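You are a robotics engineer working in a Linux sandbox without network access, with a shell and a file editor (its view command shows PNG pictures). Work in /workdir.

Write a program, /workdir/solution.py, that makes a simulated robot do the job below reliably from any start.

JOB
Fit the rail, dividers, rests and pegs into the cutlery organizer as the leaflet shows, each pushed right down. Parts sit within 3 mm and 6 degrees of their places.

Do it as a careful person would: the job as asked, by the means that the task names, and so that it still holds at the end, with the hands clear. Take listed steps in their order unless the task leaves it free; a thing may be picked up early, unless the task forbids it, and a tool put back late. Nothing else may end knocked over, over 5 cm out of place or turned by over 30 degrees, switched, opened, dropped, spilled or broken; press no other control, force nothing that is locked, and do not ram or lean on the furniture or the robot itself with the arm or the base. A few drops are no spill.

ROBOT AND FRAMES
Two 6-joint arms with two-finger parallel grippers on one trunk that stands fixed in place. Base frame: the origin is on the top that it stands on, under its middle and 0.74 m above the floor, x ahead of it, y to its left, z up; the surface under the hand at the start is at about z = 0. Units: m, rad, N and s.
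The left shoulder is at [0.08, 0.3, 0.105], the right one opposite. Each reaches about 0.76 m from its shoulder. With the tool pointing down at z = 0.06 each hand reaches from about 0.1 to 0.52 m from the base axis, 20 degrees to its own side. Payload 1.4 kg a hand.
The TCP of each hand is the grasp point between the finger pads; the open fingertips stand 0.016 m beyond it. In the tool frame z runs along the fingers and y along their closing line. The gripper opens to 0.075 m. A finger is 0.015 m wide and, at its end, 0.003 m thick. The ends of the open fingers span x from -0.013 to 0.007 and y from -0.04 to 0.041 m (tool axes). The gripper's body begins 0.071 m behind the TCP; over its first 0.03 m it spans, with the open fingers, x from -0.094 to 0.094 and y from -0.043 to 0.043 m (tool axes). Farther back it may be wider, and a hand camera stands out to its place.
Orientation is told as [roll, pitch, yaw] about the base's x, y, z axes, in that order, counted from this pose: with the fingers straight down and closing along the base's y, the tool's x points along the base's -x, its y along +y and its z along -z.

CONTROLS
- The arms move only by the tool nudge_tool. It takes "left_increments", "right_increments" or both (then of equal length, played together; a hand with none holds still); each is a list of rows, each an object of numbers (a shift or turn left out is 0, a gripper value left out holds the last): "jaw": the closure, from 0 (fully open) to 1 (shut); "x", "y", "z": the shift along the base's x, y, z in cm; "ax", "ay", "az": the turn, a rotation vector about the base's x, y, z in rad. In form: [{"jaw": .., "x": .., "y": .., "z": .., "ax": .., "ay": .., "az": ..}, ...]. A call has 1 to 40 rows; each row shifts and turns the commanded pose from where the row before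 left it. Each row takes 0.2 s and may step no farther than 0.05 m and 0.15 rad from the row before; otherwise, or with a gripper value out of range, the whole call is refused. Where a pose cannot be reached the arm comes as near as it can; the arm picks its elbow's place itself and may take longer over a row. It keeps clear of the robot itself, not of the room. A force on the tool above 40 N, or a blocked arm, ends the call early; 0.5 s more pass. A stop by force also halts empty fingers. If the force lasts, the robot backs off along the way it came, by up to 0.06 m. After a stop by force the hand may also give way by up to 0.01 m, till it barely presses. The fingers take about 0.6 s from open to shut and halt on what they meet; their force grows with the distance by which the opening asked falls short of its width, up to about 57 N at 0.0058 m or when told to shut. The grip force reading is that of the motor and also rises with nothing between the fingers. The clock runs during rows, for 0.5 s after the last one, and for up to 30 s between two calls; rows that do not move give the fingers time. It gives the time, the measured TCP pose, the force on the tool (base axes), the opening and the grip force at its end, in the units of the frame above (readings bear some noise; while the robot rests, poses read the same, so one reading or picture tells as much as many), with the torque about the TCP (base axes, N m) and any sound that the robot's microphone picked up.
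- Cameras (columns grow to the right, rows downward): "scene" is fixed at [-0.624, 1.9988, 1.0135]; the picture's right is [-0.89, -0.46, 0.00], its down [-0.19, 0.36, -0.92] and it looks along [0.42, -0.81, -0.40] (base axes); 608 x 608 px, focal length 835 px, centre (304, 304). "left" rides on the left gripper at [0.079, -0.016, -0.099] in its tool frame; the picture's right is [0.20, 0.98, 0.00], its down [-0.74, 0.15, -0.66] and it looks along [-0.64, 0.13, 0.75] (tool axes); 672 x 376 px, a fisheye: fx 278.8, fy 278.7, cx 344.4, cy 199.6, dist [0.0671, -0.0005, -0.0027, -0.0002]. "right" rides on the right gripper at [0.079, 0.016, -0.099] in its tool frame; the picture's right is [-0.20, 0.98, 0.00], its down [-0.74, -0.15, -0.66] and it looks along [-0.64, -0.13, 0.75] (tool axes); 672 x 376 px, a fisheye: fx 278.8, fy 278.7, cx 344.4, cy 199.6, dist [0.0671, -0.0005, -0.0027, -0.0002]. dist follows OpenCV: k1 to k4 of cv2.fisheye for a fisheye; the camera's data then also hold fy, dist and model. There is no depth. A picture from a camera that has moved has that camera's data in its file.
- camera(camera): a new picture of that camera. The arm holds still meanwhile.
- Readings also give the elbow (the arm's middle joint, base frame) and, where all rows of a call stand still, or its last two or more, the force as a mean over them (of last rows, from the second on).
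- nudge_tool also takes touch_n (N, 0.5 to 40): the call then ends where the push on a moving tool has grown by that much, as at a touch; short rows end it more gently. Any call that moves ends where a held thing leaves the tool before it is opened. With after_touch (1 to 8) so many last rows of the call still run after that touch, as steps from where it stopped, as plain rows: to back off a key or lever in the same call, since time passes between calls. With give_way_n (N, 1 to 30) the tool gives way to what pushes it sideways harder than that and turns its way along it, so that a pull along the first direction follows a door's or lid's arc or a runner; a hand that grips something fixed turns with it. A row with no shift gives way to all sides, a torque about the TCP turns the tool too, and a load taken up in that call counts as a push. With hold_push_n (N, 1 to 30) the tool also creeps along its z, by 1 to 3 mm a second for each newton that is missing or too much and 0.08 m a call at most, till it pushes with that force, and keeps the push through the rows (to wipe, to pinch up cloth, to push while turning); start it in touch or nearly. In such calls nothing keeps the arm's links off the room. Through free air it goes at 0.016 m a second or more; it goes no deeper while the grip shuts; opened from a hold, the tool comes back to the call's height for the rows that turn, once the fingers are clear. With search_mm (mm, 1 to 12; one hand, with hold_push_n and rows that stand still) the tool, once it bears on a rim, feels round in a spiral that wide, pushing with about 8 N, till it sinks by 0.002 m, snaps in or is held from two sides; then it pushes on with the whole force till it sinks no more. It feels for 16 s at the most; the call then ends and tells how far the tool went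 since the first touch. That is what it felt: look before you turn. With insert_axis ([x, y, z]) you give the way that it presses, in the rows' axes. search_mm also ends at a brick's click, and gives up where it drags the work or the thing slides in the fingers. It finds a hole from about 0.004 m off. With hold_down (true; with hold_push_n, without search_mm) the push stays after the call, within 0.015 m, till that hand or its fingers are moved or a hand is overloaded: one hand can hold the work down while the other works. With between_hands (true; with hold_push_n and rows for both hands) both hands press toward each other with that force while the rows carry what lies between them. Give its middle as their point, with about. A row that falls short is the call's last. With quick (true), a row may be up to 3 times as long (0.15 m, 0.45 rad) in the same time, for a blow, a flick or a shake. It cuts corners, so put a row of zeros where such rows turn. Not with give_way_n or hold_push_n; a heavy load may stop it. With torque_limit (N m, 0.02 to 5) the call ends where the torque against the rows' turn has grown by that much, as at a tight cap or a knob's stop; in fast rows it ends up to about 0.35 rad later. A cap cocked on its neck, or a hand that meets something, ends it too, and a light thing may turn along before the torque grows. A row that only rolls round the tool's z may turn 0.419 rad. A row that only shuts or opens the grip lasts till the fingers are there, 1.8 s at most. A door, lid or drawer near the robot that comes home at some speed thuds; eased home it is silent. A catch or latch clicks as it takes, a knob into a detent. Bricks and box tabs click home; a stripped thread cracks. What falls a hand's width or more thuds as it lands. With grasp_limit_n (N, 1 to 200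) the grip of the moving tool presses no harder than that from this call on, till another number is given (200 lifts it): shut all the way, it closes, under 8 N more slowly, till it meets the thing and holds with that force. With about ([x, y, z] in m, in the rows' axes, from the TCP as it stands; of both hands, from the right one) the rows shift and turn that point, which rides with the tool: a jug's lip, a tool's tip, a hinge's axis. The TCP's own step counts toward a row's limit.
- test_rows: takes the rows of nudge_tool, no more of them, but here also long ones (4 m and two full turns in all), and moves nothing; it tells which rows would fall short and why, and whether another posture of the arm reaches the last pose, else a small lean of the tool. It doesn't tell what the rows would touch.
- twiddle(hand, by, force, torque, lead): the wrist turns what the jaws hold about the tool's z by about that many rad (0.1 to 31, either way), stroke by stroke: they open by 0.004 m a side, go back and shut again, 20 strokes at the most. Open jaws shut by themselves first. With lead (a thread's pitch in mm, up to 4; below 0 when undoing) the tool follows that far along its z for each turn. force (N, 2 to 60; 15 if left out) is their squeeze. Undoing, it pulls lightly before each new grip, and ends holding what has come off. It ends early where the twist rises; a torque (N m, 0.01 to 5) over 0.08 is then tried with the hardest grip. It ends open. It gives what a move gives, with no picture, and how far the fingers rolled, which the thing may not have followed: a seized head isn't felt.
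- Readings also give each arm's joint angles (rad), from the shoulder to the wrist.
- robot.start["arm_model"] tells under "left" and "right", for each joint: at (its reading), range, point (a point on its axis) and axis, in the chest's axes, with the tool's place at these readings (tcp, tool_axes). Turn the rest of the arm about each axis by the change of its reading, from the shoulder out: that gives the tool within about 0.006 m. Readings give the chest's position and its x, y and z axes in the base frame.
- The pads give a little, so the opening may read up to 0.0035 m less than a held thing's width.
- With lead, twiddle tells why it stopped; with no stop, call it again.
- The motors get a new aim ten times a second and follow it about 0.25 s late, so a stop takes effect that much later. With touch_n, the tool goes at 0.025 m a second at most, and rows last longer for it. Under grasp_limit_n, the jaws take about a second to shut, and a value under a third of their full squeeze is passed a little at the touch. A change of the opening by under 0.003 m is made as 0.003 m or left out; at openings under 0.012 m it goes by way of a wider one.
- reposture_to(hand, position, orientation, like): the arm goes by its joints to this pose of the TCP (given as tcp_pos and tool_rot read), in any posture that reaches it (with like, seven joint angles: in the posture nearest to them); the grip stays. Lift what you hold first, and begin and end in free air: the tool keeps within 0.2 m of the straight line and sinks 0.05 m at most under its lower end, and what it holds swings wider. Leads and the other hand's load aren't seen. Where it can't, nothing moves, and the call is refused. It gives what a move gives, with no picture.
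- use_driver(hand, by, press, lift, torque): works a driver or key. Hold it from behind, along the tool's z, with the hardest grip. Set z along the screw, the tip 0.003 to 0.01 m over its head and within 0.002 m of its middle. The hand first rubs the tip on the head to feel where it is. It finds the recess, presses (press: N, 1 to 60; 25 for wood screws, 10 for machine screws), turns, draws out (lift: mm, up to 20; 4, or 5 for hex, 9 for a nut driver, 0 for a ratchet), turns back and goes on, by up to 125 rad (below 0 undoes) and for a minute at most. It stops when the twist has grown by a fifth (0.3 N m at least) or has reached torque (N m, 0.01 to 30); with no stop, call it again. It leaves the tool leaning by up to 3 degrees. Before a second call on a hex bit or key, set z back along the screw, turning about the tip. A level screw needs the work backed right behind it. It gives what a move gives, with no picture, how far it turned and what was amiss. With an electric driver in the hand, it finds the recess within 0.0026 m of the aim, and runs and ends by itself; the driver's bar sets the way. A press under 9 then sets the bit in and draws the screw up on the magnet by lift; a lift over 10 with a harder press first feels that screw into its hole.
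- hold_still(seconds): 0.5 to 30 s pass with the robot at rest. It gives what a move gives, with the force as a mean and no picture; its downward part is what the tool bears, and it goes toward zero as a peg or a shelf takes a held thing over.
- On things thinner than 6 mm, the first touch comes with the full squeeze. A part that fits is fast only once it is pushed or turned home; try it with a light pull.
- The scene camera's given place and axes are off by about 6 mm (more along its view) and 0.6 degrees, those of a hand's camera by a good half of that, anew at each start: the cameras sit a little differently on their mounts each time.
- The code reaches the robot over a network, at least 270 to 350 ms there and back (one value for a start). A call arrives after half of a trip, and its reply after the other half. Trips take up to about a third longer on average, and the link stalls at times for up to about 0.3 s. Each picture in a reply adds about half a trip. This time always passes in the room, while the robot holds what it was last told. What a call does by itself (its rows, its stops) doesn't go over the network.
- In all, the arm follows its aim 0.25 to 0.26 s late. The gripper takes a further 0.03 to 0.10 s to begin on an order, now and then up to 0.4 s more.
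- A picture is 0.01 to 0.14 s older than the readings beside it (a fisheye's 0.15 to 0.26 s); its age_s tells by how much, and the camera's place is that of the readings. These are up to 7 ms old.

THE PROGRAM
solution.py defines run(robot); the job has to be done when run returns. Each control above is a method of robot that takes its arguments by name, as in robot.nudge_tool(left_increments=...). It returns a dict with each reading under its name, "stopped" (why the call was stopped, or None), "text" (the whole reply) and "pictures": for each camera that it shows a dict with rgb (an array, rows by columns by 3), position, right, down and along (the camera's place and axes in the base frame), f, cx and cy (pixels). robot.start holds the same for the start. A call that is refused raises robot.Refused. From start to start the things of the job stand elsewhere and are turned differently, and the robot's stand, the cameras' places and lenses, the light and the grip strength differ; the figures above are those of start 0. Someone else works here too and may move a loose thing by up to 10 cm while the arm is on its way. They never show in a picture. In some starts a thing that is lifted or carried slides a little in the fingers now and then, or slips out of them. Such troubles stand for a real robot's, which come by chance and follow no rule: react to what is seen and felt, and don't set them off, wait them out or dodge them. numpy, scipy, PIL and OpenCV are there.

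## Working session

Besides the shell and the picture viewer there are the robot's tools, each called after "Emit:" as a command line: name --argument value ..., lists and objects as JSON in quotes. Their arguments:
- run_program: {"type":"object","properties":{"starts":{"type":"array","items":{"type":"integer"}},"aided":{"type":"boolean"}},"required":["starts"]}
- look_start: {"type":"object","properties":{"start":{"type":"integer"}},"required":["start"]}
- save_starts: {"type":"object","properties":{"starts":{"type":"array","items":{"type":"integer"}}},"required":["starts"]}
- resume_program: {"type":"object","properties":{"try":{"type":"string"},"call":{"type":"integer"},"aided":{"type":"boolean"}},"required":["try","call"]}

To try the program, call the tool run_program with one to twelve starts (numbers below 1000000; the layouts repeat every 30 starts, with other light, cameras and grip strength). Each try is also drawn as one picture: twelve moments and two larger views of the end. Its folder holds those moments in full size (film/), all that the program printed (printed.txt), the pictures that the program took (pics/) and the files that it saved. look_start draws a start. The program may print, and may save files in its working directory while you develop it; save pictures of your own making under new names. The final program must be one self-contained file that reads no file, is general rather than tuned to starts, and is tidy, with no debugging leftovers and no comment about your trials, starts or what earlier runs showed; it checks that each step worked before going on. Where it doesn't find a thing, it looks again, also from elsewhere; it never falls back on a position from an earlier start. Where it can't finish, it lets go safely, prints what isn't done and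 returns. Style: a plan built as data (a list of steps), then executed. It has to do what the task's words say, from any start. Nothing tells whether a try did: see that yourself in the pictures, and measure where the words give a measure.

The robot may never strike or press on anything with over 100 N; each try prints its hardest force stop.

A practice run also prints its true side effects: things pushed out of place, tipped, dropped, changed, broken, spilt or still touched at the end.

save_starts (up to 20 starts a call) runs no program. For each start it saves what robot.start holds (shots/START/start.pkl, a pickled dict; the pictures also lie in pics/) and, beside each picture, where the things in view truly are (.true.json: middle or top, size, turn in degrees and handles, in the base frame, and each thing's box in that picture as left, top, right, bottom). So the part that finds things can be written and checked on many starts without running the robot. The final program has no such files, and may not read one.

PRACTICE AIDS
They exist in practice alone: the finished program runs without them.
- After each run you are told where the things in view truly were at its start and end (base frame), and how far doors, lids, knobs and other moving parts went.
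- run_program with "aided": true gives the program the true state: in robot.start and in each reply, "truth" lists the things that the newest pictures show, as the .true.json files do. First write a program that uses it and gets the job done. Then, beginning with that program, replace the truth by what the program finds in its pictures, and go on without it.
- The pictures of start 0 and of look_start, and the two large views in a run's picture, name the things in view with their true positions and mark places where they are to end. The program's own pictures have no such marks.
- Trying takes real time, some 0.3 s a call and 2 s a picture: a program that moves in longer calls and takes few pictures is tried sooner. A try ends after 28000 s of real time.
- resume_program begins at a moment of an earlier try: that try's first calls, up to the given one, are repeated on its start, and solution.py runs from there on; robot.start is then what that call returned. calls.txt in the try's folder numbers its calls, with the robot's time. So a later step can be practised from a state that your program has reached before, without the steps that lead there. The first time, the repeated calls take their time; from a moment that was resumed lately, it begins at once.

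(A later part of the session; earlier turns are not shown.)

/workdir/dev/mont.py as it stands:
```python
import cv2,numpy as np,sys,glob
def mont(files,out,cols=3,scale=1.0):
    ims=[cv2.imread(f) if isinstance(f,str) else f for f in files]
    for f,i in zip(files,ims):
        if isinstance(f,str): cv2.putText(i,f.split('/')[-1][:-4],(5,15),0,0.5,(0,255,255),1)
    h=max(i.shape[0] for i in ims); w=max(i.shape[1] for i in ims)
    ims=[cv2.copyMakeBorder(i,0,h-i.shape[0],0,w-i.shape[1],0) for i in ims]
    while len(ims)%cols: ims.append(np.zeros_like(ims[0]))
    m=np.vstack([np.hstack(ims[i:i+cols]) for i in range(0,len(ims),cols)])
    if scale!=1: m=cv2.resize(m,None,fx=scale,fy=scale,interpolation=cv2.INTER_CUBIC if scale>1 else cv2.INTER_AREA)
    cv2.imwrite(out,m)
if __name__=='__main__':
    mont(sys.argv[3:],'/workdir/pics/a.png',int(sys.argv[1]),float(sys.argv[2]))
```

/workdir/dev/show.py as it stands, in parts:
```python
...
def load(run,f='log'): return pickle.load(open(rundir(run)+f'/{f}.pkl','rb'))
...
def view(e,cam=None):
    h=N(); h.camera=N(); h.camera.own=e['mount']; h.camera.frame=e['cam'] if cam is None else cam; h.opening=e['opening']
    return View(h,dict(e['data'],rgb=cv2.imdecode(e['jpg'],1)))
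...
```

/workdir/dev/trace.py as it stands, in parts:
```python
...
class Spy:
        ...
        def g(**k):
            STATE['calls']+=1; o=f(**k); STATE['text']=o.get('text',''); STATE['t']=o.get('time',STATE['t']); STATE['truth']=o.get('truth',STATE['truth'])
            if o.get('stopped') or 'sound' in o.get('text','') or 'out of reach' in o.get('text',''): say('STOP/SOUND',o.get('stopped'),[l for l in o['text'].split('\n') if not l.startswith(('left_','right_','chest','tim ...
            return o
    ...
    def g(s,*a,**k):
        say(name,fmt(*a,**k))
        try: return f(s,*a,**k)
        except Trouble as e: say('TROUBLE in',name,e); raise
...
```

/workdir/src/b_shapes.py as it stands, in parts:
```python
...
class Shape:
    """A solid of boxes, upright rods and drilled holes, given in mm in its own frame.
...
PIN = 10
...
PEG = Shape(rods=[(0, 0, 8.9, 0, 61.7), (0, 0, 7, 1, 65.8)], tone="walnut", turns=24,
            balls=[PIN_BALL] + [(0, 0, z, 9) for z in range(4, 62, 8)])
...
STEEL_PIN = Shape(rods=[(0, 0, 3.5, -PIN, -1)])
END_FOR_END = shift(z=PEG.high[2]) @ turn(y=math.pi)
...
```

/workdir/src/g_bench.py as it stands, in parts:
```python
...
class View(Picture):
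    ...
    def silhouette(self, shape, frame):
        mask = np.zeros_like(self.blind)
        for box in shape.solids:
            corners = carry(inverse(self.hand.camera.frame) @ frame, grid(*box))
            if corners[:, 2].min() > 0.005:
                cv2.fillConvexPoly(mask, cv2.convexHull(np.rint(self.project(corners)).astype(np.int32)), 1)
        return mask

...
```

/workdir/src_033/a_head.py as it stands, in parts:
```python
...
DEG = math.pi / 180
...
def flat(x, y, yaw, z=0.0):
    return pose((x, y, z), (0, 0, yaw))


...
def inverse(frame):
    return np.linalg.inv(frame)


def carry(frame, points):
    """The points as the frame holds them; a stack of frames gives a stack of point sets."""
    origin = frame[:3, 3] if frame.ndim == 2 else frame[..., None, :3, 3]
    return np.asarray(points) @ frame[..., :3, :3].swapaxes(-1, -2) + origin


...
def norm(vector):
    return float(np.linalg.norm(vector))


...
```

```bash
cd /workdir; for s in 33 52; do echo "## $s"; grep -E "=====|DROPPED|TROUBLE raised|VETO|examine TRUTH|\] pick [pr]|destination|glint" runs/041_start$s/trace.txt | sed -n '/peg '$([ $s = 33 ] && echo 4 || echo 1)'$/,$p' | cut -c1-190 | grep -v glint | head -44; done
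```

```text
## 33
[256 t663 p65] fit =========== peg 4
[256 t663 p65] pick peg right cost 6.5 at [ 244.9 -515.2   15.5] tool [ 0.  0. 52.] tilt 0.22
[265 t685 p68] destination organizer [ 291.7 -329.    15.5]
[268 t691 p68] DROPPED peg row 5 10 [ 275.9 -454.9   86.2] tilt 1
[268 t691 p68] TROUBLE raised dropped
[268 t691 p68] TROUBLE raised the peg isn't where it was
[273 t699 p69] examine TRUTH peg [ 275.9 -454.9 -967.1] yaw 0 tilt 0 | true (array([ 265., -386.,    9.]), 102.0, 90)
[282 t715 p72] examine TRUTH peg [ 254.8 -380.6    9.1] yaw 101 tilt 90 | true (array([ 265., -386.,    9.]), 102.0, 90)
[282 t715 p72] TROUBLE raised the peg can't be brought to its seat with any grip
[294 t750 p76] examine TRUTH peg [ 222.6 -386.9 -967.1] yaw 0 tilt 0 | true (array([ 265., -386.,    9.]), 102.0, 90)
[303 t768 p79] examine TRUTH peg [ 255.8 -380.7    9.1] yaw 101 tilt 90 | true (array([ 265., -386.,    9.]), 102.0, 90)
[303 t768 p79] TROUBLE raised the peg can't be brought to its seat with any grip
[306 t779 p80] examine TRUTH peg [ 223.5 -386.9 -967.1] yaw 0 tilt 0 | true (array([ 265., -386.,    9.]), 102.0, 90)
[319 t808 p84] examine TRUTH peg [ 223.5 -386.9 -967.1] yaw 0 tilt 0 | true (array([ 265., -386.,    9.]), 102.0, 90)
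[328 t825 p87] examine TRUTH peg [ 256.  -380.9    8.9] yaw 101 tilt 90 | true (array([ 265., -386.,    9.]), 102.0, 90)
[328 t825 p87] TROUBLE raised the peg can't be brought to its seat with any grip
[340 t852 p91] examine TRUTH peg [ 113.  -408.7    9.5] yaw 109 tilt 71 | true (array([ 265., -386.,    9.]), 102.0, 90)
[352 t876 p95] examine TRUTH peg [ 170.9 -669.7   15.6] yaw 106 tilt 73 | true (array([ 315., -575.,   43.]), -90.0, 0)
[352 t876 p95] pick peg right cost 11.1 at [ 140.5 -677.9    6. ] tool [ 0.  0. 52.] tilt 0.75
[362 t904 p98] destination organizer [ 292.1 -329.3   15.4]
[383 t959 p102] TROUBLE raised the peg isn't where it was
[401 t991 p108] examine TRUTH peg [ 289.5 -331.4   24.1] yaw 131 tilt 90 | true (array([ 265., -386.,    9.]), 102.0, 90)
[401 t991 p108] pick peg right cost 31.0 at [ 264.5 -352.8   24.1] tool [ 0. 10. 54.] tilt 1.57
[404 t1001 p109] TROUBLE raised the peg isn't where it was
[422 t1033 p115] examine TRUTH peg [ 255.7 -380.8    9. ] yaw 101 tilt 90 | true (array([ 265., -386.,    9.]), 102.0, 90)
[422 t1033 p115] TROUBLE raised the peg can't be brought to its seat with any grip
[432 t1059 p118] examine TRUTH peg [ 255.8 -380.7    9. ] yaw 101 tilt 90 | true (array([ 265., -386.,    9.]), 102.0, 90)
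[432 t1059 p118] TROUBLE raised the peg can't be brought to its seat with any grip
[435 t1070 p119] examine TRUTH peg [ 223.4 -386.7 -967.1] yaw 0 tilt 0 | true (array([ 265., -386.,    9.]), 102.0, 90)
[441 t1079 p121] examine TRUTH peg [ 223.4 -386.7 -967.1] yaw 0 tilt 0 | true (array([ 265., -386.,    9.]), 102.0, 90)
[453 t1104 p125] examine TRUTH peg [ 281.3 -357.9   25.9] yaw 131 tilt 80 | true (array([ 265., -386.,    9.]), 102.0, 90)
[462 t1118 p128] examine TRUTH peg [ 281.3 -357.9   25.9] yaw 131 tilt 80 | true (array([ 265., -386.,    9.]), 102.0, 90)
[474 t1147 p132] examine TRUTH peg [ 281.3 -357.9   25.9] yaw 131 tilt 80 | true (array([ 265., -386.,    9.]), 102.0, 90)
[489 t1178 p137] examine TRUTH peg [ 281.3 -357.9   25.9] yaw 131 tilt 80 | true (array([ 265., -386.,    9.]), 102.0, 90)
[501 t1206 p141] examine TRUTH peg [ 281.3 -357.9   25.9] yaw 131 tilt 80 | true (array([ 265., -386.,    9.]), 102.0, 90)
[517 t1246 p146] examine TRUTH peg [ 281.3 -357.9   25.9] yaw 131 tilt 80 | true (array([ 265., -386.,    9.]), 102.0, 90)
[530 t1275 p150] examine TRUTH peg [ 281.3 -357.9   25.9] yaw 131 tilt 80 | true (array([ 265., -386.,    9.]), 102.0, 90)
[548 t1322 p154] examine TRUTH peg [ 254.  -380.6    8.7] yaw 101 tilt 90 | true (array([ 265., -386.,    9.]), 102.0, 90)
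[548 t1322 p154] TROUBLE raised the peg can't be brought to its seat with any grip
## 52
[32 t93 p9] fit =========== peg 1
[32 t93 p9] pick peg right cost 6.4 at [ 298.  -281.2   15.7] tool [ 0.  0. 52.] tilt 0.30
[41 t120 p12] destination organizer [331.5  15.9  15.1]
[44 t126 p12] DROPPED peg row 10 15 [ 360.  -105.5  116.7] tilt 0
[44 t126 p12] TROUBLE raised dropped
[44 t126 p12] TROUBLE raised the peg isn't where it was
[55 t150 p15] examine TRUTH peg [ 309.7 -125.8   19.7] yaw -93 tilt 114 | true (array([ 327., -116.,    9.]), -93.0, 90)
[55 t150 p15] pick peg right cost 57.5 at [ 339.6 -128.7   33.1] tool [ 2.6  9.7 18. ] tilt 2.02
[60 t168 p17] TROUBLE raised the peg isn't where it was
[70 t187 p20] examine TRUTH peg [ 111.5 -162.7   22.3] yaw -146 tilt 95 | true (array([ 260., -165.,   43.]), -90.0, 0)
[70 t187 p20] pick peg right cost 30.3 at [ 129.2 -190.3   25.3] tool [-2.6  9.7 36. ] tilt 1.57
[73 t203 p21] TROUBLE raised the peg isn't where it was
[76 t213 p22] examine TRUTH peg [ 129.1 -190.1 -967.1] yaw 0 tilt 0 | true (array([ 327., -116.,    9.]), -93.0, 90)
[91 t247 p27] examine TRUTH peg [ 129.1 -190.1 -967.1] yaw 0 tilt 0 | true (array([ 327., -116.,    9.]), -93.0, 90)
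[97 t260 p29] examine TRUTH peg [ 309.9 -129.8    7.9] yaw -92 tilt 96 | true (array([ 327., -116.,    9.]), -93.0, 90)
[97 t260 p29] TROUBLE raised the peg can't be brought to its seat with any grip
[103 t276 p31] examine TRUTH peg [ 237.4 -414.5    2.9] yaw 118 tilt 82 | true (array([ 260., -275.,   43.]), -90.0, 0)
[103 t276 p31] pick peg right cost 25.9 at [ 208.5 -429.7   -1.4] tool [ 0. 10. 54.] tilt 0.82
[106 t292 p32] TROUBLE raised the peg isn't where it was
[121 t324 p37] examine TRUTH peg [ 228.  -371.6   17.3] yaw -43 tilt 95 | true (array([ 260., -275.,   43.]), -90.0, 0)
[121 t324 p37] pick peg right cost 13.5 at [ 250.5 -347.9   20.4] tool [ 0. 10. 36.] tilt 0.98
[124 t329 p38] TROUBLE raised the peg isn't where it was
[127 t337 p39] examine TRUTH peg [ 250.5 -347.9 -967.1] yaw 0 tilt 0 | true (array([ 327., -116.,    9.]), -93.0, 90)
[143 t382 p43] examine TRUTH peg [ 250.5 -347.9 -967.1] yaw 0 tilt 0 | true (array([ 327., -116.,    9.]), -93.0, 90)
[158 t410 p48] examine TRUTH peg [ 232.7 -379.1    4. ] yaw -48 tilt 85 | true (array([ 260., -275.,   43.]), -90.0, 0)
[170 t444 p52] examine TRUTH peg [ 232.7 -379.1    4. ] yaw -48 tilt 85 | true (array([ 260., -275.,   43.]), -90.0, 0)
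[180 t473 p55] examine TRUTH peg [ 232.7 -379.1    4. ] yaw -48 tilt 85 | true (array([ 260., -275.,   43.]), -90.0, 0)
[191 t502 p58] examine TRUTH peg [ 311.  -124.9    9.1] yaw -95 tilt 90 | true (array([ 327., -116.,    9.]), -93.0, 90)
[191 t502 p58] TROUBLE raised the peg can't be brought to its seat with any grip
[196 t523 p59] examine TRUTH peg [ 343.8 -127.6 -967.1] yaw 0 tilt 0 | true (array([ 327., -116.,    9.]), -93.0, 90)
[208 t548 p63] examine TRUTH peg [ 308.7 -125.     8.9] yaw -94 tilt 90 | true (array([ 327., -116.,    9.]), -93.0, 90)
[208 t548 p63] TROUBLE raised the peg can't be brought to its seat with any grip
[220 t577 p67] examine TRUTH peg [ 341.5 -127.5 -967.1] yaw 0 tilt 0 | true (array([ 327., -116.,    9.]), -93.0, 90)
[226 t588 p69] examine TRUTH peg [ 229.2 -375.4    8.9] yaw -44 tilt 90 | true (array([ 260., -275.,   43.]), -90.0, 0)
[226 t588 p69] pick peg right cost 15.5 at [ 252.2 -351.9    8.9] tool [ 0. 10. 54.] tilt 0.75
[232 t607 p71] TROUBLE raised the peg isn't where it was
```

```bash
cd /workdir; grep -E "=====|DROPPED|TROUBLE raised|VETO|examine TRUTH|\] pick [pr]|destination|glint" runs/041_start48/trace.txt | sed -n '/peg 2$/,/peg 4$/p' | cut -c1-150 | head -36; grep -h VETO runs/041_start31/trace.txt | cut -c1-250 | sed -n '1p;2p;12p'; grep -B3 -m1 VETO runs/041_start31/trace.txt | cut -c1-200; cd dev; COLS=3 python3 show.py 041_33 0.8 71 72 78; cp ../pics/a.png ../pics/b.png;  COLS=3 python3 show.py 041_52 0.8 14 15 16 17 58 63;  python3 -c "
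from mont import *
import cv2
cv2.imwrite('/workdir/pics/a.png',np.vstack([cv2.imread('/workdir/pics/b.png'),cv2.imread('/workdir/pics/a.png')]))"
```

```text
[162 t412 p45] fit =========== peg 2
[162 t412 p45] pick peg right cost 6.5 at [ 324.6 -312.3   15.7] tool [ 0.  0. 52.] tilt 0.30
[175 t447 p48] destination organizer [372.3 -96.   15.5]
[178 t455 p48] DROPPED peg row 10 12 [ 375.7 -128.1  101.5] tilt 1
[178 t455 p48] TROUBLE raised dropped
[178 t455 p48] TROUBLE raised the peg isn't where it was
[190 t475 p51]    glint 55 [379.8 -67.2  24.1]
[190 t475 p51]    glint 33 [ 377.5 -133.    24.1]
[193 t481 p52]    glint 99 [379.5 -67.4  24.3]
[193 t481 p52]    glint 46 [ 377.2 -133.2   24.3]
[193 t481 p52] examine TRUTH peg [ 378.4 -100.3   24.3] yaw -2 tilt 90 | true (array([ 373., -113.,   24.]), -3.0, 90)
[193 t481 p52] pick peg right cost 15.4 at [379.5 -67.4  24.3] tool [ 0. 10. 54.] tilt 0.90
[202 t507 p55] destination organizer [372.6 -96.8  15.5]
[393 t964 p90] TROUBLE raised the peg won't go in
[394 t967 p90] destination board [ 211.2 -376.    15.7]
[618 t1507 p133] TROUBLE raised the right arm was stopped: stopped in row 8 (right hand): the arm was blocked (forearm on something outside); the comm
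[619 t1511 p133] destination None [ 370.  -481.     8.9]
[633 t1547 p136] pick peg right cost 14.0 at [ 370.9 -481.4    8.9] tool [ 0. 10. 36.] tilt 0.90
[642 t1572 p139] destination organizer [371.8 -94.6  15.5]
[666 t1635 p143] fit =========== peg 3
[666 t1635 p143] pick peg right cost 6.3 at [ 326.4 -367.8   15.4] tool [ 0.  0. 52.] tilt 0.30
[675 t1658 p146] destination organizer [319.3 -11.5  15.6]
[678 t1666 p146] DROPPED peg row 17 18 [318.9 -12.4 107.4] tilt 0
[678 t1666 p146] TROUBLE raised dropped
[678 t1666 p146] TROUBLE raised the peg isn't where it was
[683 t1674 p147] fit =========== peg 4
[60 t160 p16] VETO left [ 0.3 -0.9  1.3 -1.2  0.   0. ] left hand would fall short: row 17, 18, 19, 20 (row 17: the arm would meet the robot's body; short by 0.0 m and 0.052 rad; another posture of the arm reaches the last pos
[61 t160 p16] VETO left [ 0.3 -0.9  1.3 -1.2  0.   0. ] left hand would fall short: row 23, 24, 25, 26, 27 (row 23: the arm would meet the robot's body; short by 0.003 m and 0.07 rad; another posture of the arm reaches the las
[71 t160 p16] VETO left [ 0.3 -0.9  1.3 -1.2  0.   0. ] left hand would fall short: row 20, 21, 22 (row 20: the arm would meet the robot's body; short by 0.001 m and 0.087 rad; another posture of the arm reaches the last pose)
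[59 t160 p16] examine TRUTH peg [260.5 355.2  24.3] yaw -74 tilt 90 | true (array([267., 357.,  24.]), -74.0, 90)
[59 t160 p16] plan 
[59 t160 p16] pick peg left cost 13.6 at [292.1 364.4  24.2] tool [ 0. 10. 36.] tilt 0.75
[60 t160 p16] VETO left [ 0.3 -0.9  1.3 -1.2  0.   0. ] left hand would fall short: row 17, 18, 19, 20 (row 17: the arm would meet the robot's body; short by 0.0 m and 0.052 rad; another posture of th
155
72
```

View /workdir/pics/a.png

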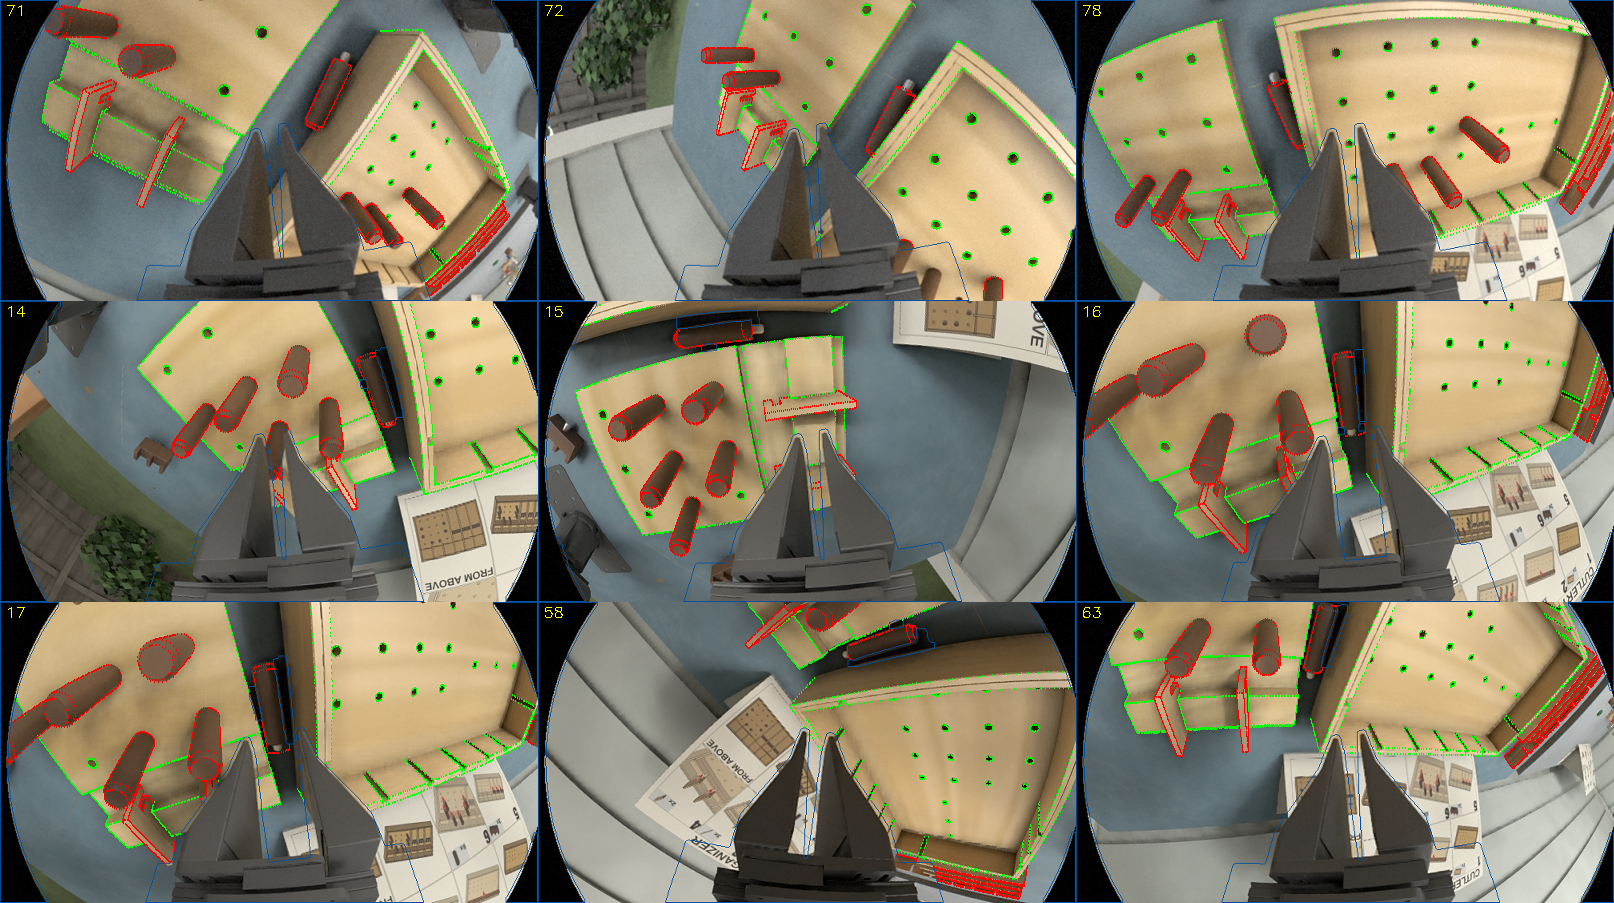

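```bash
cd /workdir/dev; COLS=3 python3 show.py 041_48 0.8 51r 52r 53r 55 58 60 100 133 136
```

```text
160
```

View /workdir/pics/a.png

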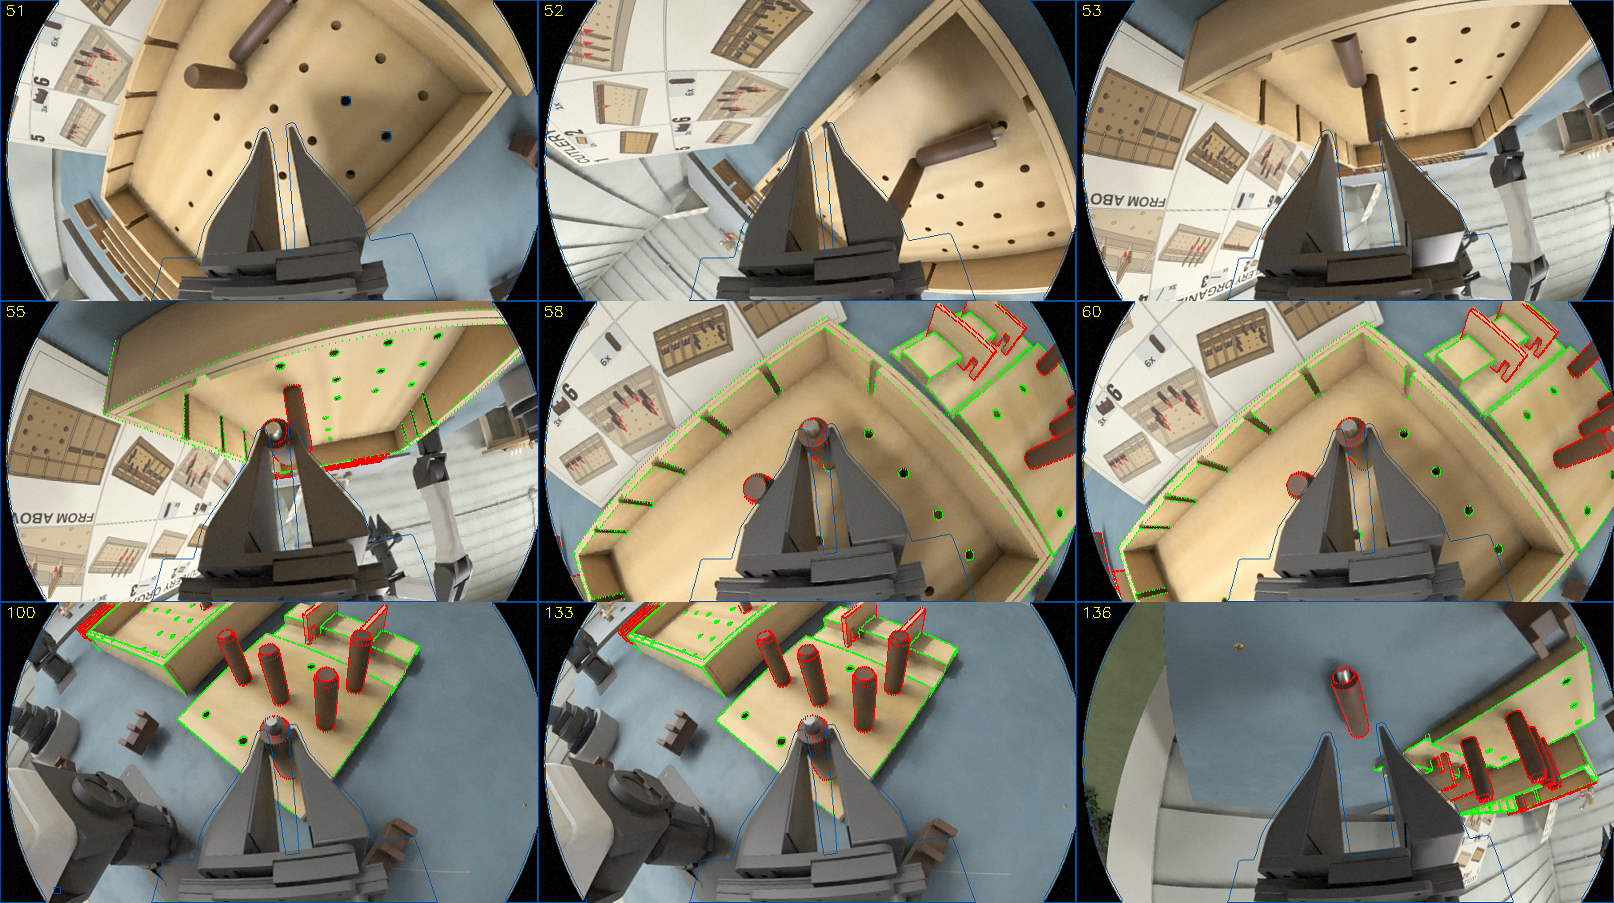

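```bash
cd /workdir/dev; cat > g1.py <<'E'
from show import *
def cases(runs):
    for run in runs:
        L=load(run)
        for i,e in enumerate(L):
            if 'glints' not in e: continue
            F,cam,_=e['glints'][0]; T=e['truth']
            tr=[t for x in L[max(0,i-12):i+6] for t in x['truth'] if t['name']=='cutlery organizer'][0]
            mine=e['things'][0][1]; true=flat(*tr['centre'][:2],tr['yaw']*DEG)
            G=true@inverse(mine)@F; m=carry(G,PEG.middle)
            P=[t for t in T if t['name']=='dish peg' and t['tilt']>30 and norm(t['centre']-m)<0.012]
            if not P: continue
            a=(P[0]['centre']-m)@G[:3,2]
            if abs(a)<0.002: continue
            yield run,i,view(e,cam),(F if a<0 else F@END_FOR_END),a
HALO=Shape(rods=[(0,0,9,-PIN-4,-2)])
def cues(v,F):
    pin=v.silhouette(STEEL_PIN,F); wide=cv2.dilate(pin,np.ones((3,3),np.uint8)); ring=v.silhouette(HALO,F)>(wide|v.blind); pin=pin>v.blind
    if pin.sum()<10 or ring.sum()<10: return np.zeros(4)
    b=np.log(v.rgb[...,2]+10); g=np.log(v.rgb.min(2)+10); c=np.log((v.rgb[...,2]+10)/(v.rgb[...,0]+10))
    P=np.percentile
    return np.array([P(g[pin],90)-P(g[ring],90),P(b[pin],90)-P(b[ring],85),P(g[pin],95)-P(g[ring],80),P(-abs(c[pin]),70)-P(-abs(c[ring]),70)])
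if __name__=='__main__':
    R=[]
    for run,i,v,F,a in cases(sys.argv[1:]):
        r=np.r_[cues(v,F),cues(v,F@END_FOR_END)]; R.append(r)
        if (r[:4]-r[4:]).min()<0.08: print(run,i,'%.1f'%(a*1000),np.round(r,2))
    R=np.array(R); print(len(R)); print(np.percentile(R,[0,5,25,50,75,95,100],axis=0).round(2))
E
python3 g1.py 041_{31,33,37,42,48,52}
```

```text
041_31 16 -4.0 [-0.12 -0.1  -0.06  0.25  0.02  0.03  0.06  0.03]
041_31 52 2.8 [ 0.    0.01  0.39  0.24 -0.04 -0.04  0.    0.07]
041_31 66 -2.8 [ 1.15  1.04  1.32 -0.03 -0.16 -0.13 -0.11 -0.01]
041_31 85 -8.0 [-0.52 -0.33  0.22 -0.21 -0.1  -0.08 -0.05 -0.  ]
041_33 71 -2.7 [ 0.99  0.87  1.11  0.12 -0.3  -0.23 -0.21  0.05]
041_33 79 -3.0 [ 0.81  0.71  0.9   0.07 -0.28 -0.12 -0.15  0.03]
041_33 86 -2.9 [ 1.18  1.1   1.39 -0.01 -0.48 -0.3  -0.35  0.03]
041_33 87 -3.0 [ 0.87  0.77  1.04  0.07 -0.38 -0.46 -0.3   0.02]
041_33 112 -2.8 [ 1.01  0.87  1.08  0.1  -0.29 -0.13 -0.13  0.02]
041_33 113 -2.8 [ 1.01  0.86  1.13  0.09 -0.25 -0.23 -0.14  0.23]
041_33 114 -2.8 [ 1.11  0.95  1.19  0.11 -0.46 -0.26 -0.33  0.06]
041_33 118 -3.1 [ 1.32  1.25  1.46  0.   -0.68 -0.54 -0.52  0.04]
041_37 60 -4.8 [-0.18 -0.18 -0.04  0.06 -0.12 -0.11 -0.09 -0.01]
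041_42 64 -4.6 [-0.03 -0.01  0.03  0.36 -0.04 -0.03 -0.01 -0.01]
041_42 79 -5.1 [ 0.02  0.09  0.15  0.03 -0.11 -0.09 -0.07  0.  ]
041_42 97 -4.3 [-0.01  0.01  0.04  0.31 -0.06 -0.05 -0.04 -0.  ]
041_42 98 -4.3 [ 0.01  0.02  0.08  0.22 -0.06 -0.05 -0.03 -0.  ]
041_48 38 -4.4 [-0.17 -0.15 -0.1  -0.   -0.03 -0.01  0.01 -0.  ]
041_52 14 5.2 [ 1.1   1.1   1.15  0.   -0.39 -0.41 -0.24  0.01]
041_52 28 -3.8 [ 1.17  1.21  1.24 -0.24 -0.22 -0.21 -0.1   0.  ]
041_52 56 3.2 [ 1.16  1.16  1.23 -0.16 -0.63 -0.13 -0.07  0.  ]
041_52 57 -4.1 [ 1.16  1.18  1.26 -0.22 -0.02 -0.02  0.1  -0.01]
041_52 58 -4.1 [ 1.15  1.19  1.29 -0.34 -0.26 -0.22 -0.15 -0.01]
041_52 61 2.7 [ 1.01  1.07  1.17 -0.31 -0.36 -0.37 -0.25 -0.  ]
041_52 62 -5.6 [ 0.79  0.83  1.03 -0.26 -0.1  -0.12  0.1   0.01]
041_52 63 -5.7 [ 1.05  1.11  1.21 -0.38 -0.19 -0.15 -0.13 -0.08]
56
[[-0.52 -0.33 -0.1  -0.38 -0.75 -0.74 -0.52 -0.12]
 [-0.13 -0.12  0.01 -0.28 -0.56 -0.43 -0.3  -0.05]
 [ 0.21  0.28  0.42  0.05 -0.3  -0.21 -0.15 -0.  ]
 [ 0.64  0.64  0.76  0.14 -0.1  -0.09 -0.05  0.  ]
 [ 1.06  0.98  1.18  0.31 -0.04 -0.03 -0.01  0.02]
 [ 1.23  1.19  1.38  0.48  0.02  0.04  0.1   0.06]
 [ 1.35  1.25  1.46  0.5   0.17  0.12  0.33  0.23]]
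```

```bash
cd /workdir && wc -l src/*.py && cat src/a_head.py src/b_shapes.py
```

```text
   142 src/a_head.py
   181 src/b_shapes.py
   248 src/c_vision.py
    83 src/d_belief.py
   222 src/e_hand.py
   157 src/f_room.py
   601 src/g_bench.py
   273 src/h_plan.py
   373 src/i_job.py
  2280 total
"""Assemble the cutlery organizer: rail, dividers, rests and pegs, in the leaflet's order.

The arm's readings are some millimetres and degrees off, so every part is placed by
sight: the hand camera fits solid models of the things to their edges, and those fits
also calibrate the arms as the work goes on. Lengths are in metres, angles in radians.
"""
import collections
import contextlib
import functools
import itertools
import math

import cv2
import numpy as np

MM = 1e-3
DEG = math.pi / 180
HANDS = ("left", "right")
UP = np.array([0.0, 0.0, 1.0])
SPINS = np.array([np.pad(np.cross(np.eye(3), axis), (0, 1)) for axis in np.eye(3)])


class Trouble(Exception):
    """Something didn't go as it should; the text says what."""


class Lost(Trouble):
    """A thing isn't where it was thought to be."""

    def __init__(self, thing, fault="isn't where it was"):
        super().__init__(f"the {thing.name} {fault}")
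        self.thing = thing


# ---------------------------------------------------------------- poses

def rotation(vector):
    return cv2.Rodrigues(np.asarray(vector, float))[0]


def rotvec(matrix):
    axis = np.array([matrix[2, 1] - matrix[1, 2], matrix[0, 2] - matrix[2, 0], matrix[1, 0] - matrix[0, 1]]) / 2
    sine, cosine = np.linalg.norm(axis), (np.trace(matrix[:3, :3]) - 1) / 2
    if cosine < -0.99:
        return cv2.Rodrigues(np.array(matrix[:3, :3]))[0].ravel()
    return axis if sine < 1e-9 else axis * math.atan2(sine, cosine) / sine


def pose(position=(0, 0, 0), turn=(0, 0, 0)):
    result = np.eye(4)
    result[:3, :3] = rotation(turn) if np.ndim(turn) == 1 else turn
    result[:3, 3] = position
    return result


def shift(x=0.0, y=0.0, z=0.0):
    return pose((x, y, z))


def turn(x=0.0, y=0.0, z=0.0):
    return pose(turn=(x, y, z))


def turns(axis, angles):
    """A stack of turns about x, y or z, given as 0, 1 or 2: one axis for all, or one for each of the last angles."""
    spin, angles = SPINS[axis], np.asarray(angles)[..., None, None]
    return np.eye(4) + np.sin(angles) * spin + (1 - np.cos(angles)) * (spin @ spin)


def flat(x, y, yaw, z=0.0):
    return pose((x, y, z), (0, 0, yaw))


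def yaw_of(frame):
    return math.atan2(frame[1, 0], frame[0, 0])


def inverse(frame):
    return np.linalg.inv(frame)


def carry(frame, points):
    """The points as the frame holds them; a stack of frames gives a stack of point sets."""
    origin = frame[:3, 3] if frame.ndim == 2 else frame[..., None, :3, 3]
    return np.asarray(points) @ frame[..., :3, :3].swapaxes(-1, -2) + origin


def twist(frame):
    """A small pose as six numbers: rotation vector, then shift."""
    return np.concatenate([rotvec(frame), frame[:3, 3]])


def untwist(numbers):
    return pose(numbers[3:], numbers[:3])


def skew(vector):
    x, y, z = vector
    return np.array([[0, -z, y], [z, 0, -x], [-y, x, 0]])


def adjoint(frame):
    result = np.zeros((6, 6))
    result[:3, :3] = result[3:, 3:] = frame[:3, :3]
    result[3:, :3] = skew(frame[:3, 3]) @ frame[:3, :3]
    return result


def spread(degrees, millimetres, axes=np.eye(4)):
    """Covariance of a twist whose turns and shifts along these axes have the given deviations."""
    root = adjoint(axes) * np.concatenate([np.broadcast_to(degrees, 3) * DEG, np.broadcast_to(millimetres, 3) * MM])
    return root @ root.T


def level(frame):
    """The base's axes as seen from the frame."""
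    return pose(turn=frame[:3, :3].T)


def unit(vectors):
    return vectors / np.maximum(np.linalg.norm(vectors, axis=-1, keepdims=True), 1e-12)


def norm(vector):
    return float(np.linalg.norm(vector))


def norms(vectors):
    return np.linalg.norm(vectors, axis=-1)


def grid(*values):
    """All points whose numbers are taken from these lists, one from each."""
    return np.array(list(itertools.product(*values)))


def along(corners, spacing):
    """Evenly spaced points on a line through the corners; the first three numbers of each are its place."""
    corners = np.array(corners, float)
    marks = np.cumsum(norms(np.diff(corners[:, :3], axis=0, prepend=corners[:1, :3])))
    stops = np.linspace(0, marks[-1], math.ceil(marks[-1] / spacing) + 1)
    return np.stack([np.interp(stops, marks, column) for column in corners.T], 1)


# ---------------------------------------------------------------- shapes

class Shape:
    """A solid of boxes, upright rods and drilled holes, given in mm in its own frame.

    A box is (x0, x1, y0, y1, z0, z1), a rod (x, y, radius, z0, z1), a hole (x, y, radius, z).
    `tone` names the picture channel in which the solid stands out. A part that is carried has
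    `balls` (x, y, z, radius) that outline it, and looks the same at each of `turns` turns about z.
    """

    def __init__(self, boxes=(), rods=(), holes=(), tone="wood", balls=(), turns=1):
        self.boxes = np.array(boxes, float).reshape(-1, 3, 2) * MM
        self.rods = np.array(rods, float).reshape(-1, 5) * MM
        self.holes = np.array(holes, float).reshape(-1, 4) * MM
        self.balls = np.array(balls, float).reshape(-1, 4) * MM
        self.tone, self.turns = tone, np.array([turn(z=2 * math.pi * k / turns) for k in range(turns)])
        staves = [[(x - r * a, x + r * a), (y - r * b, y + r * b), (z0, z1)]
                  for x, y, r, z0, z1 in self.rods for a, b in ((0.92, 0.38), (0.7, 0.7), (0.38, 0.92))]
        self.solids = np.concatenate([self.boxes, np.reshape(staves, (-1, 3, 2))])
        self.low, self.high = self.solids[:, :, 0].min(0), self.solids[:, :, 1].max(0)
        self.corners, self.middle = grid(*zip(self.low, self.high)), (self.low + self.high) / 2
        self.edges = self._box_edges()

    def contains(self, points):
        inside = (points[:, None] > self.solids[:, :, 0]) & (points[:, None] < self.solids[:, :, 1])
        return inside.all(2).any(1)

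    def _box_edges(self):
        """Points on the outer edges: place, direction, the two faces' normals and the spacing."""
        axes, found = np.eye(3), [np.zeros((0, 13))]
        for box, axis, ends in itertools.product(self.boxes, range(3), itertools.product((0, 1), repeat=2)):
            length = box[axis, 1] - box[axis, 0]
            count = max(1, round(length / (1.5 * MM)))
            across = [k for k in range(3) if k != axis]
            points = np.zeros((count, 3))
            points[:, axis] = box[axis, 0] + (np.arange(count) + 0.5) * length / count
            points[:, across] = box[across, ends]
            first, second = (axes[k] * (2 * end - 1) for k, end in zip(across, ends))
            for way in (first + second, first - second, second - first):
                points = points[~self.contains(points + 0.2 * MM * way)]
            tail = np.concatenate([axes[axis], first, second, [length / count]])
            found.append(np.hstack([points, np.tile(tail, (len(points), 1))]))
        return np.vstack(found)

    def outline(self, eye, up):
        """Edge points that face `eye`: place, step along the edge, and the way to its brighter side."""
        edges = [self.edges]
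        angles = np.arange(32) * math.pi / 16
        ring = np.stack([np.cos(angles), np.sin(angles), 0 * angles], 1)
        tangent = np.cross(UP, ring)
        for x, y, radius, z0, z1 in self.rods:
            for z, end in ((z0, -1), (z1, 1)):
                edges.append(np.hstack([(x, y, z) + radius * ring, tangent, ring,
                                        np.tile([0, 0, end, radius * math.pi / 16], (32, 1))]))
        places, ways, first, second, steps = np.split(np.vstack(edges), [3, 6, 9, 12], axis=1)
        sight = unit(eye - places)
        facing = np.stack([(sight * first).sum(1), (sight * second).sum(1)], 1)
        faces_up = np.stack([first @ up, second @ up], 1) > 0.7
        seen = facing > 0.03
        loose = len(self.balls) > 0
        lit = seen & faces_up & (seen[:, ::-1] | (not loose)) if self.tone == "wood" else seen & ~seen[:, ::-1]
        bright = -(lit[:, :1] * second + lit[:, 1:] * first)
        keep = seen.any(1) & ((places[:, 2] > 1 * MM) | loose)
        parts = [(places[keep], (ways * steps)[keep], bright[keep])]
        for x, y, radius, z0, z1 in self.rods:
            offset = eye[:2] - (x, y)
            if norm(offset) > 1.5 * radius:
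                heights = np.arange(z0 + MM, z1, 1.5 * MM)
                for side in (-1, 1):
                    angle = math.atan2(offset[1], offset[0]) + side * math.acos(radius / norm(offset))
                    out = np.tile([math.cos(angle), math.sin(angle), 0], (len(heights), 1))
                    parts.append(((x, y, 0) + radius * out + heights[:, None] * UP, 0 * out + 1.5 * MM * UP, -out))
        for x, y, radius, z in self.holes:
            parts.append(((x, y, z) + radius * ring, tangent * radius * math.pi / 6, ring))
        return [np.vstack(column) for column in zip(*parts)]

    def hides(self, points, eye):
        """Which of the points this solid hides from the eye."""
        hidden = crosses(points, eye, np.stack([self.low, self.high], 1)[None])
        hidden[hidden] = crosses(points[hidden], eye, self.solids)
        return hidden

    def distance(self, points, limit):
        """How far the points are from this solid; a rough figure where that is over the limit."""
        result = norms(points - np.clip(points, self.low, self.high))
        near = result < limit
        close = points[near][:, None]
        outside = close - np.clip(close, self.solids[:, :, 0], self.solids[:, :, 1])
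        result[near] = np.sqrt(np.einsum("nbk,nbk->nb", outside, outside).min(1))
        return result


class Fingertips:
    """The outline of the two open fingers, as the hand's camera sees it, in the tool frame."""

    tone = "dark"

    def __init__(self, corners, opening):
        corners = np.array(corners, float) * MM + (0, opening / 2, 0)
        places = np.concatenate([np.linspace(a, b, 41)[1::2] for a, b in zip(corners, corners[1:])])
        steps = np.repeat(np.diff(corners, axis=0) / 20, 20, axis=0)
        inward = unit(corners[[0, -1]].mean(0) - places)
        self.parts = [np.vstack([part, part * (1, -1, 1)]) for part in (places, steps, inward)]

    def outline(self, eye, up):
        return self.parts

    def hides(self, points, eye):
        return np.zeros(len(points), bool)


def crosses(points, eye, boxes):
    """Whether the line from each point to the eye passes through one of the boxes."""
    sight = eye - points
    sight = 1 / np.where(abs(sight) < 1e-9, 1e-9, sight)
    enter, leave = np.zeros((len(points), len(boxes))), 1.0
    for k in range(3):
        a = (boxes[:, k, 0] + 0.25 * MM - points[:, k, None]) * sight[:, k, None]
        b = (boxes[:, k, 1] - 0.25 * MM - points[:, k, None]) * sight[:, k, None]
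        enter, leave = np.maximum(enter, np.minimum(a, b)), np.minimum(leave, np.maximum(a, b))
    return (enter < leave).any(1)


def between(start, end, gaps, width=7.2):
    """The stretches that remain of start..end when gaps are cut at these places."""
    marks = [start] + [gap + side * width / 2 for gap in gaps for side in (-1, 1)] + [end]
    return list(zip(marks[::2], marks[1::2]))


def plate(length, notches, open_upward, tone="wood"):
    """A plate along x, 6 mm thick and 44 mm high, with its origin in the middle of its lower edge."""
    whole, cut = ((0, 22), (22, 44)) if open_upward else ((22, 44), (0, 22))
    end = length / 2
    boxes = [(-end, end, -2.9, 2.9, *whole)] + [(*piece, -2.9, 2.9, *cut) for piece in between(-end, end, notches)]
    border = [(3 - end, 0, 41, 3), (3 - end, 0, 3, 3), (end - 3, 0, 3, 3), (end - 3, 0, 41, 3)]
    return Shape(boxes, tone=tone, balls=along(border, 7))


# The tray's frame is that of the leaflet's view from above: x to the right, y toward the rail.
FLOOR, RIM, RAIL_Y = 15.2, 59.0, 62.0
SLOTS = (-122.0, -64.0, -6.0, 56.0, 118.0)
GRID = {(row, column): (22.5 + 44 * column, 35.5 - 44 * row) for row in range(4) for column in range(4)}
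REST_HOLES = ((-152.5, 10.0), (-93.0, 10.0), (-35.0, 10.0))
TRAY = Shape(
    [(-191, 191, -131, 131, 0, FLOOR), (-191, 191, 125.2, 131, 0, RIM), (-191, 191, -131, -125.2, 0, RIM),
     (-191, -185.5, -131, 131, 0, RIM), (185.5, 191, -131, 131, 0, RIM)]
    + [(*piece, 120.2, 125.2, 0, RIM) for piece in between(-185.5, 185.5, SLOTS)]
    + [(*piece, -125.2, -120.2, 0, RIM) for piece in between(-185.5, 185.5, SLOTS[:3])]
    + [(*wall, *piece, 0, RIM) for wall in ((-185.5, -180.3), (180.3, 185.5))
       for piece in between(-125.2, 125.2, [RAIL_Y])],
    holes=[(x, y, 4.1, FLOOR) for x, y in (*GRID.values(), *REST_HOLES)])

# The rack that holds the long plates, and the board with the holder of the short ones.
RACK_SLOTS = (-60, -20, 20, 60)
RACK = Shape([(-90, 90, -80, 80, 0, 6)]
             + [(*bar, *piece, 0, 20.8) for bar in ((-90, -70), (70, 90))
                for piece in between(-80, 80, RACK_SLOTS, 9.5)])
BOARD_TOP = 15.7
PEG_HOLES = tuple(itertools.product((-45, 10), (-55, 0, 55)))
BOARD = Shape([(-130, 35, -90, 90, 0, BOARD_TOP), (40, 130, -90, 90, 0, 6)]
              + [(75, 115, *piece, 0, 20.7) for piece in between(-90, 90, (-35, 35), 9.7)],
              holes=[(x, y, 4.6, BOARD_TOP) for x, y in PEG_HOLES + ((-105, 60), (-105, 0), (-105, -60))])

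# Pegs and rests have their origin where the pin leaves the body.
PIN = 10
RAIL = plate(368, SLOTS, True, "cherry")
LONG_DIVIDER = plate(248, [RAIL_Y], False)
SHORT_DIVIDER = plate(73, [-25.5], False)
PIN_BALL = (0, 0, 3 - PIN, 3)
PEG = Shape(rods=[(0, 0, 8.9, 0, 61.7), (0, 0, 7, 1, 65.8)], tone="walnut", turns=24,
            balls=[PIN_BALL] + [(0, 0, z, 9) for z in range(4, 62, 8)])
REST = Shape([(-22.8, 22.8, -8.9, 8.9, 0, 19.7)] + [(x - 2.9, x + 2.9, -8.9, 8.9, 0, 29.8) for x in (-19.9, 0, 19.9)],
             tone="walnut", turns=2,
             balls=[PIN_BALL] + [(x, y, z, 3) for x in (-20, -10, 0, 10, 20) for y in (-6, 6) for z in (3, 27)])
STEEL_PIN = Shape(rods=[(0, 0, 3.5, -PIN, -1)])
END_FOR_END = shift(z=PEG.high[2]) @ turn(y=math.pi)
PINNED = (PEG, REST)
FINGERTIPS = Fingertips([(7, 10.8, -20), (7, 7.3, -11.6), (6.6, 2.8, 15.8), (6.6, 0, 15.8), (-4.4, 0, 15.8),
                         (-18.5, 0.45, 2), (-30.6, 0.45, -16)], 75.1 * MM)
```

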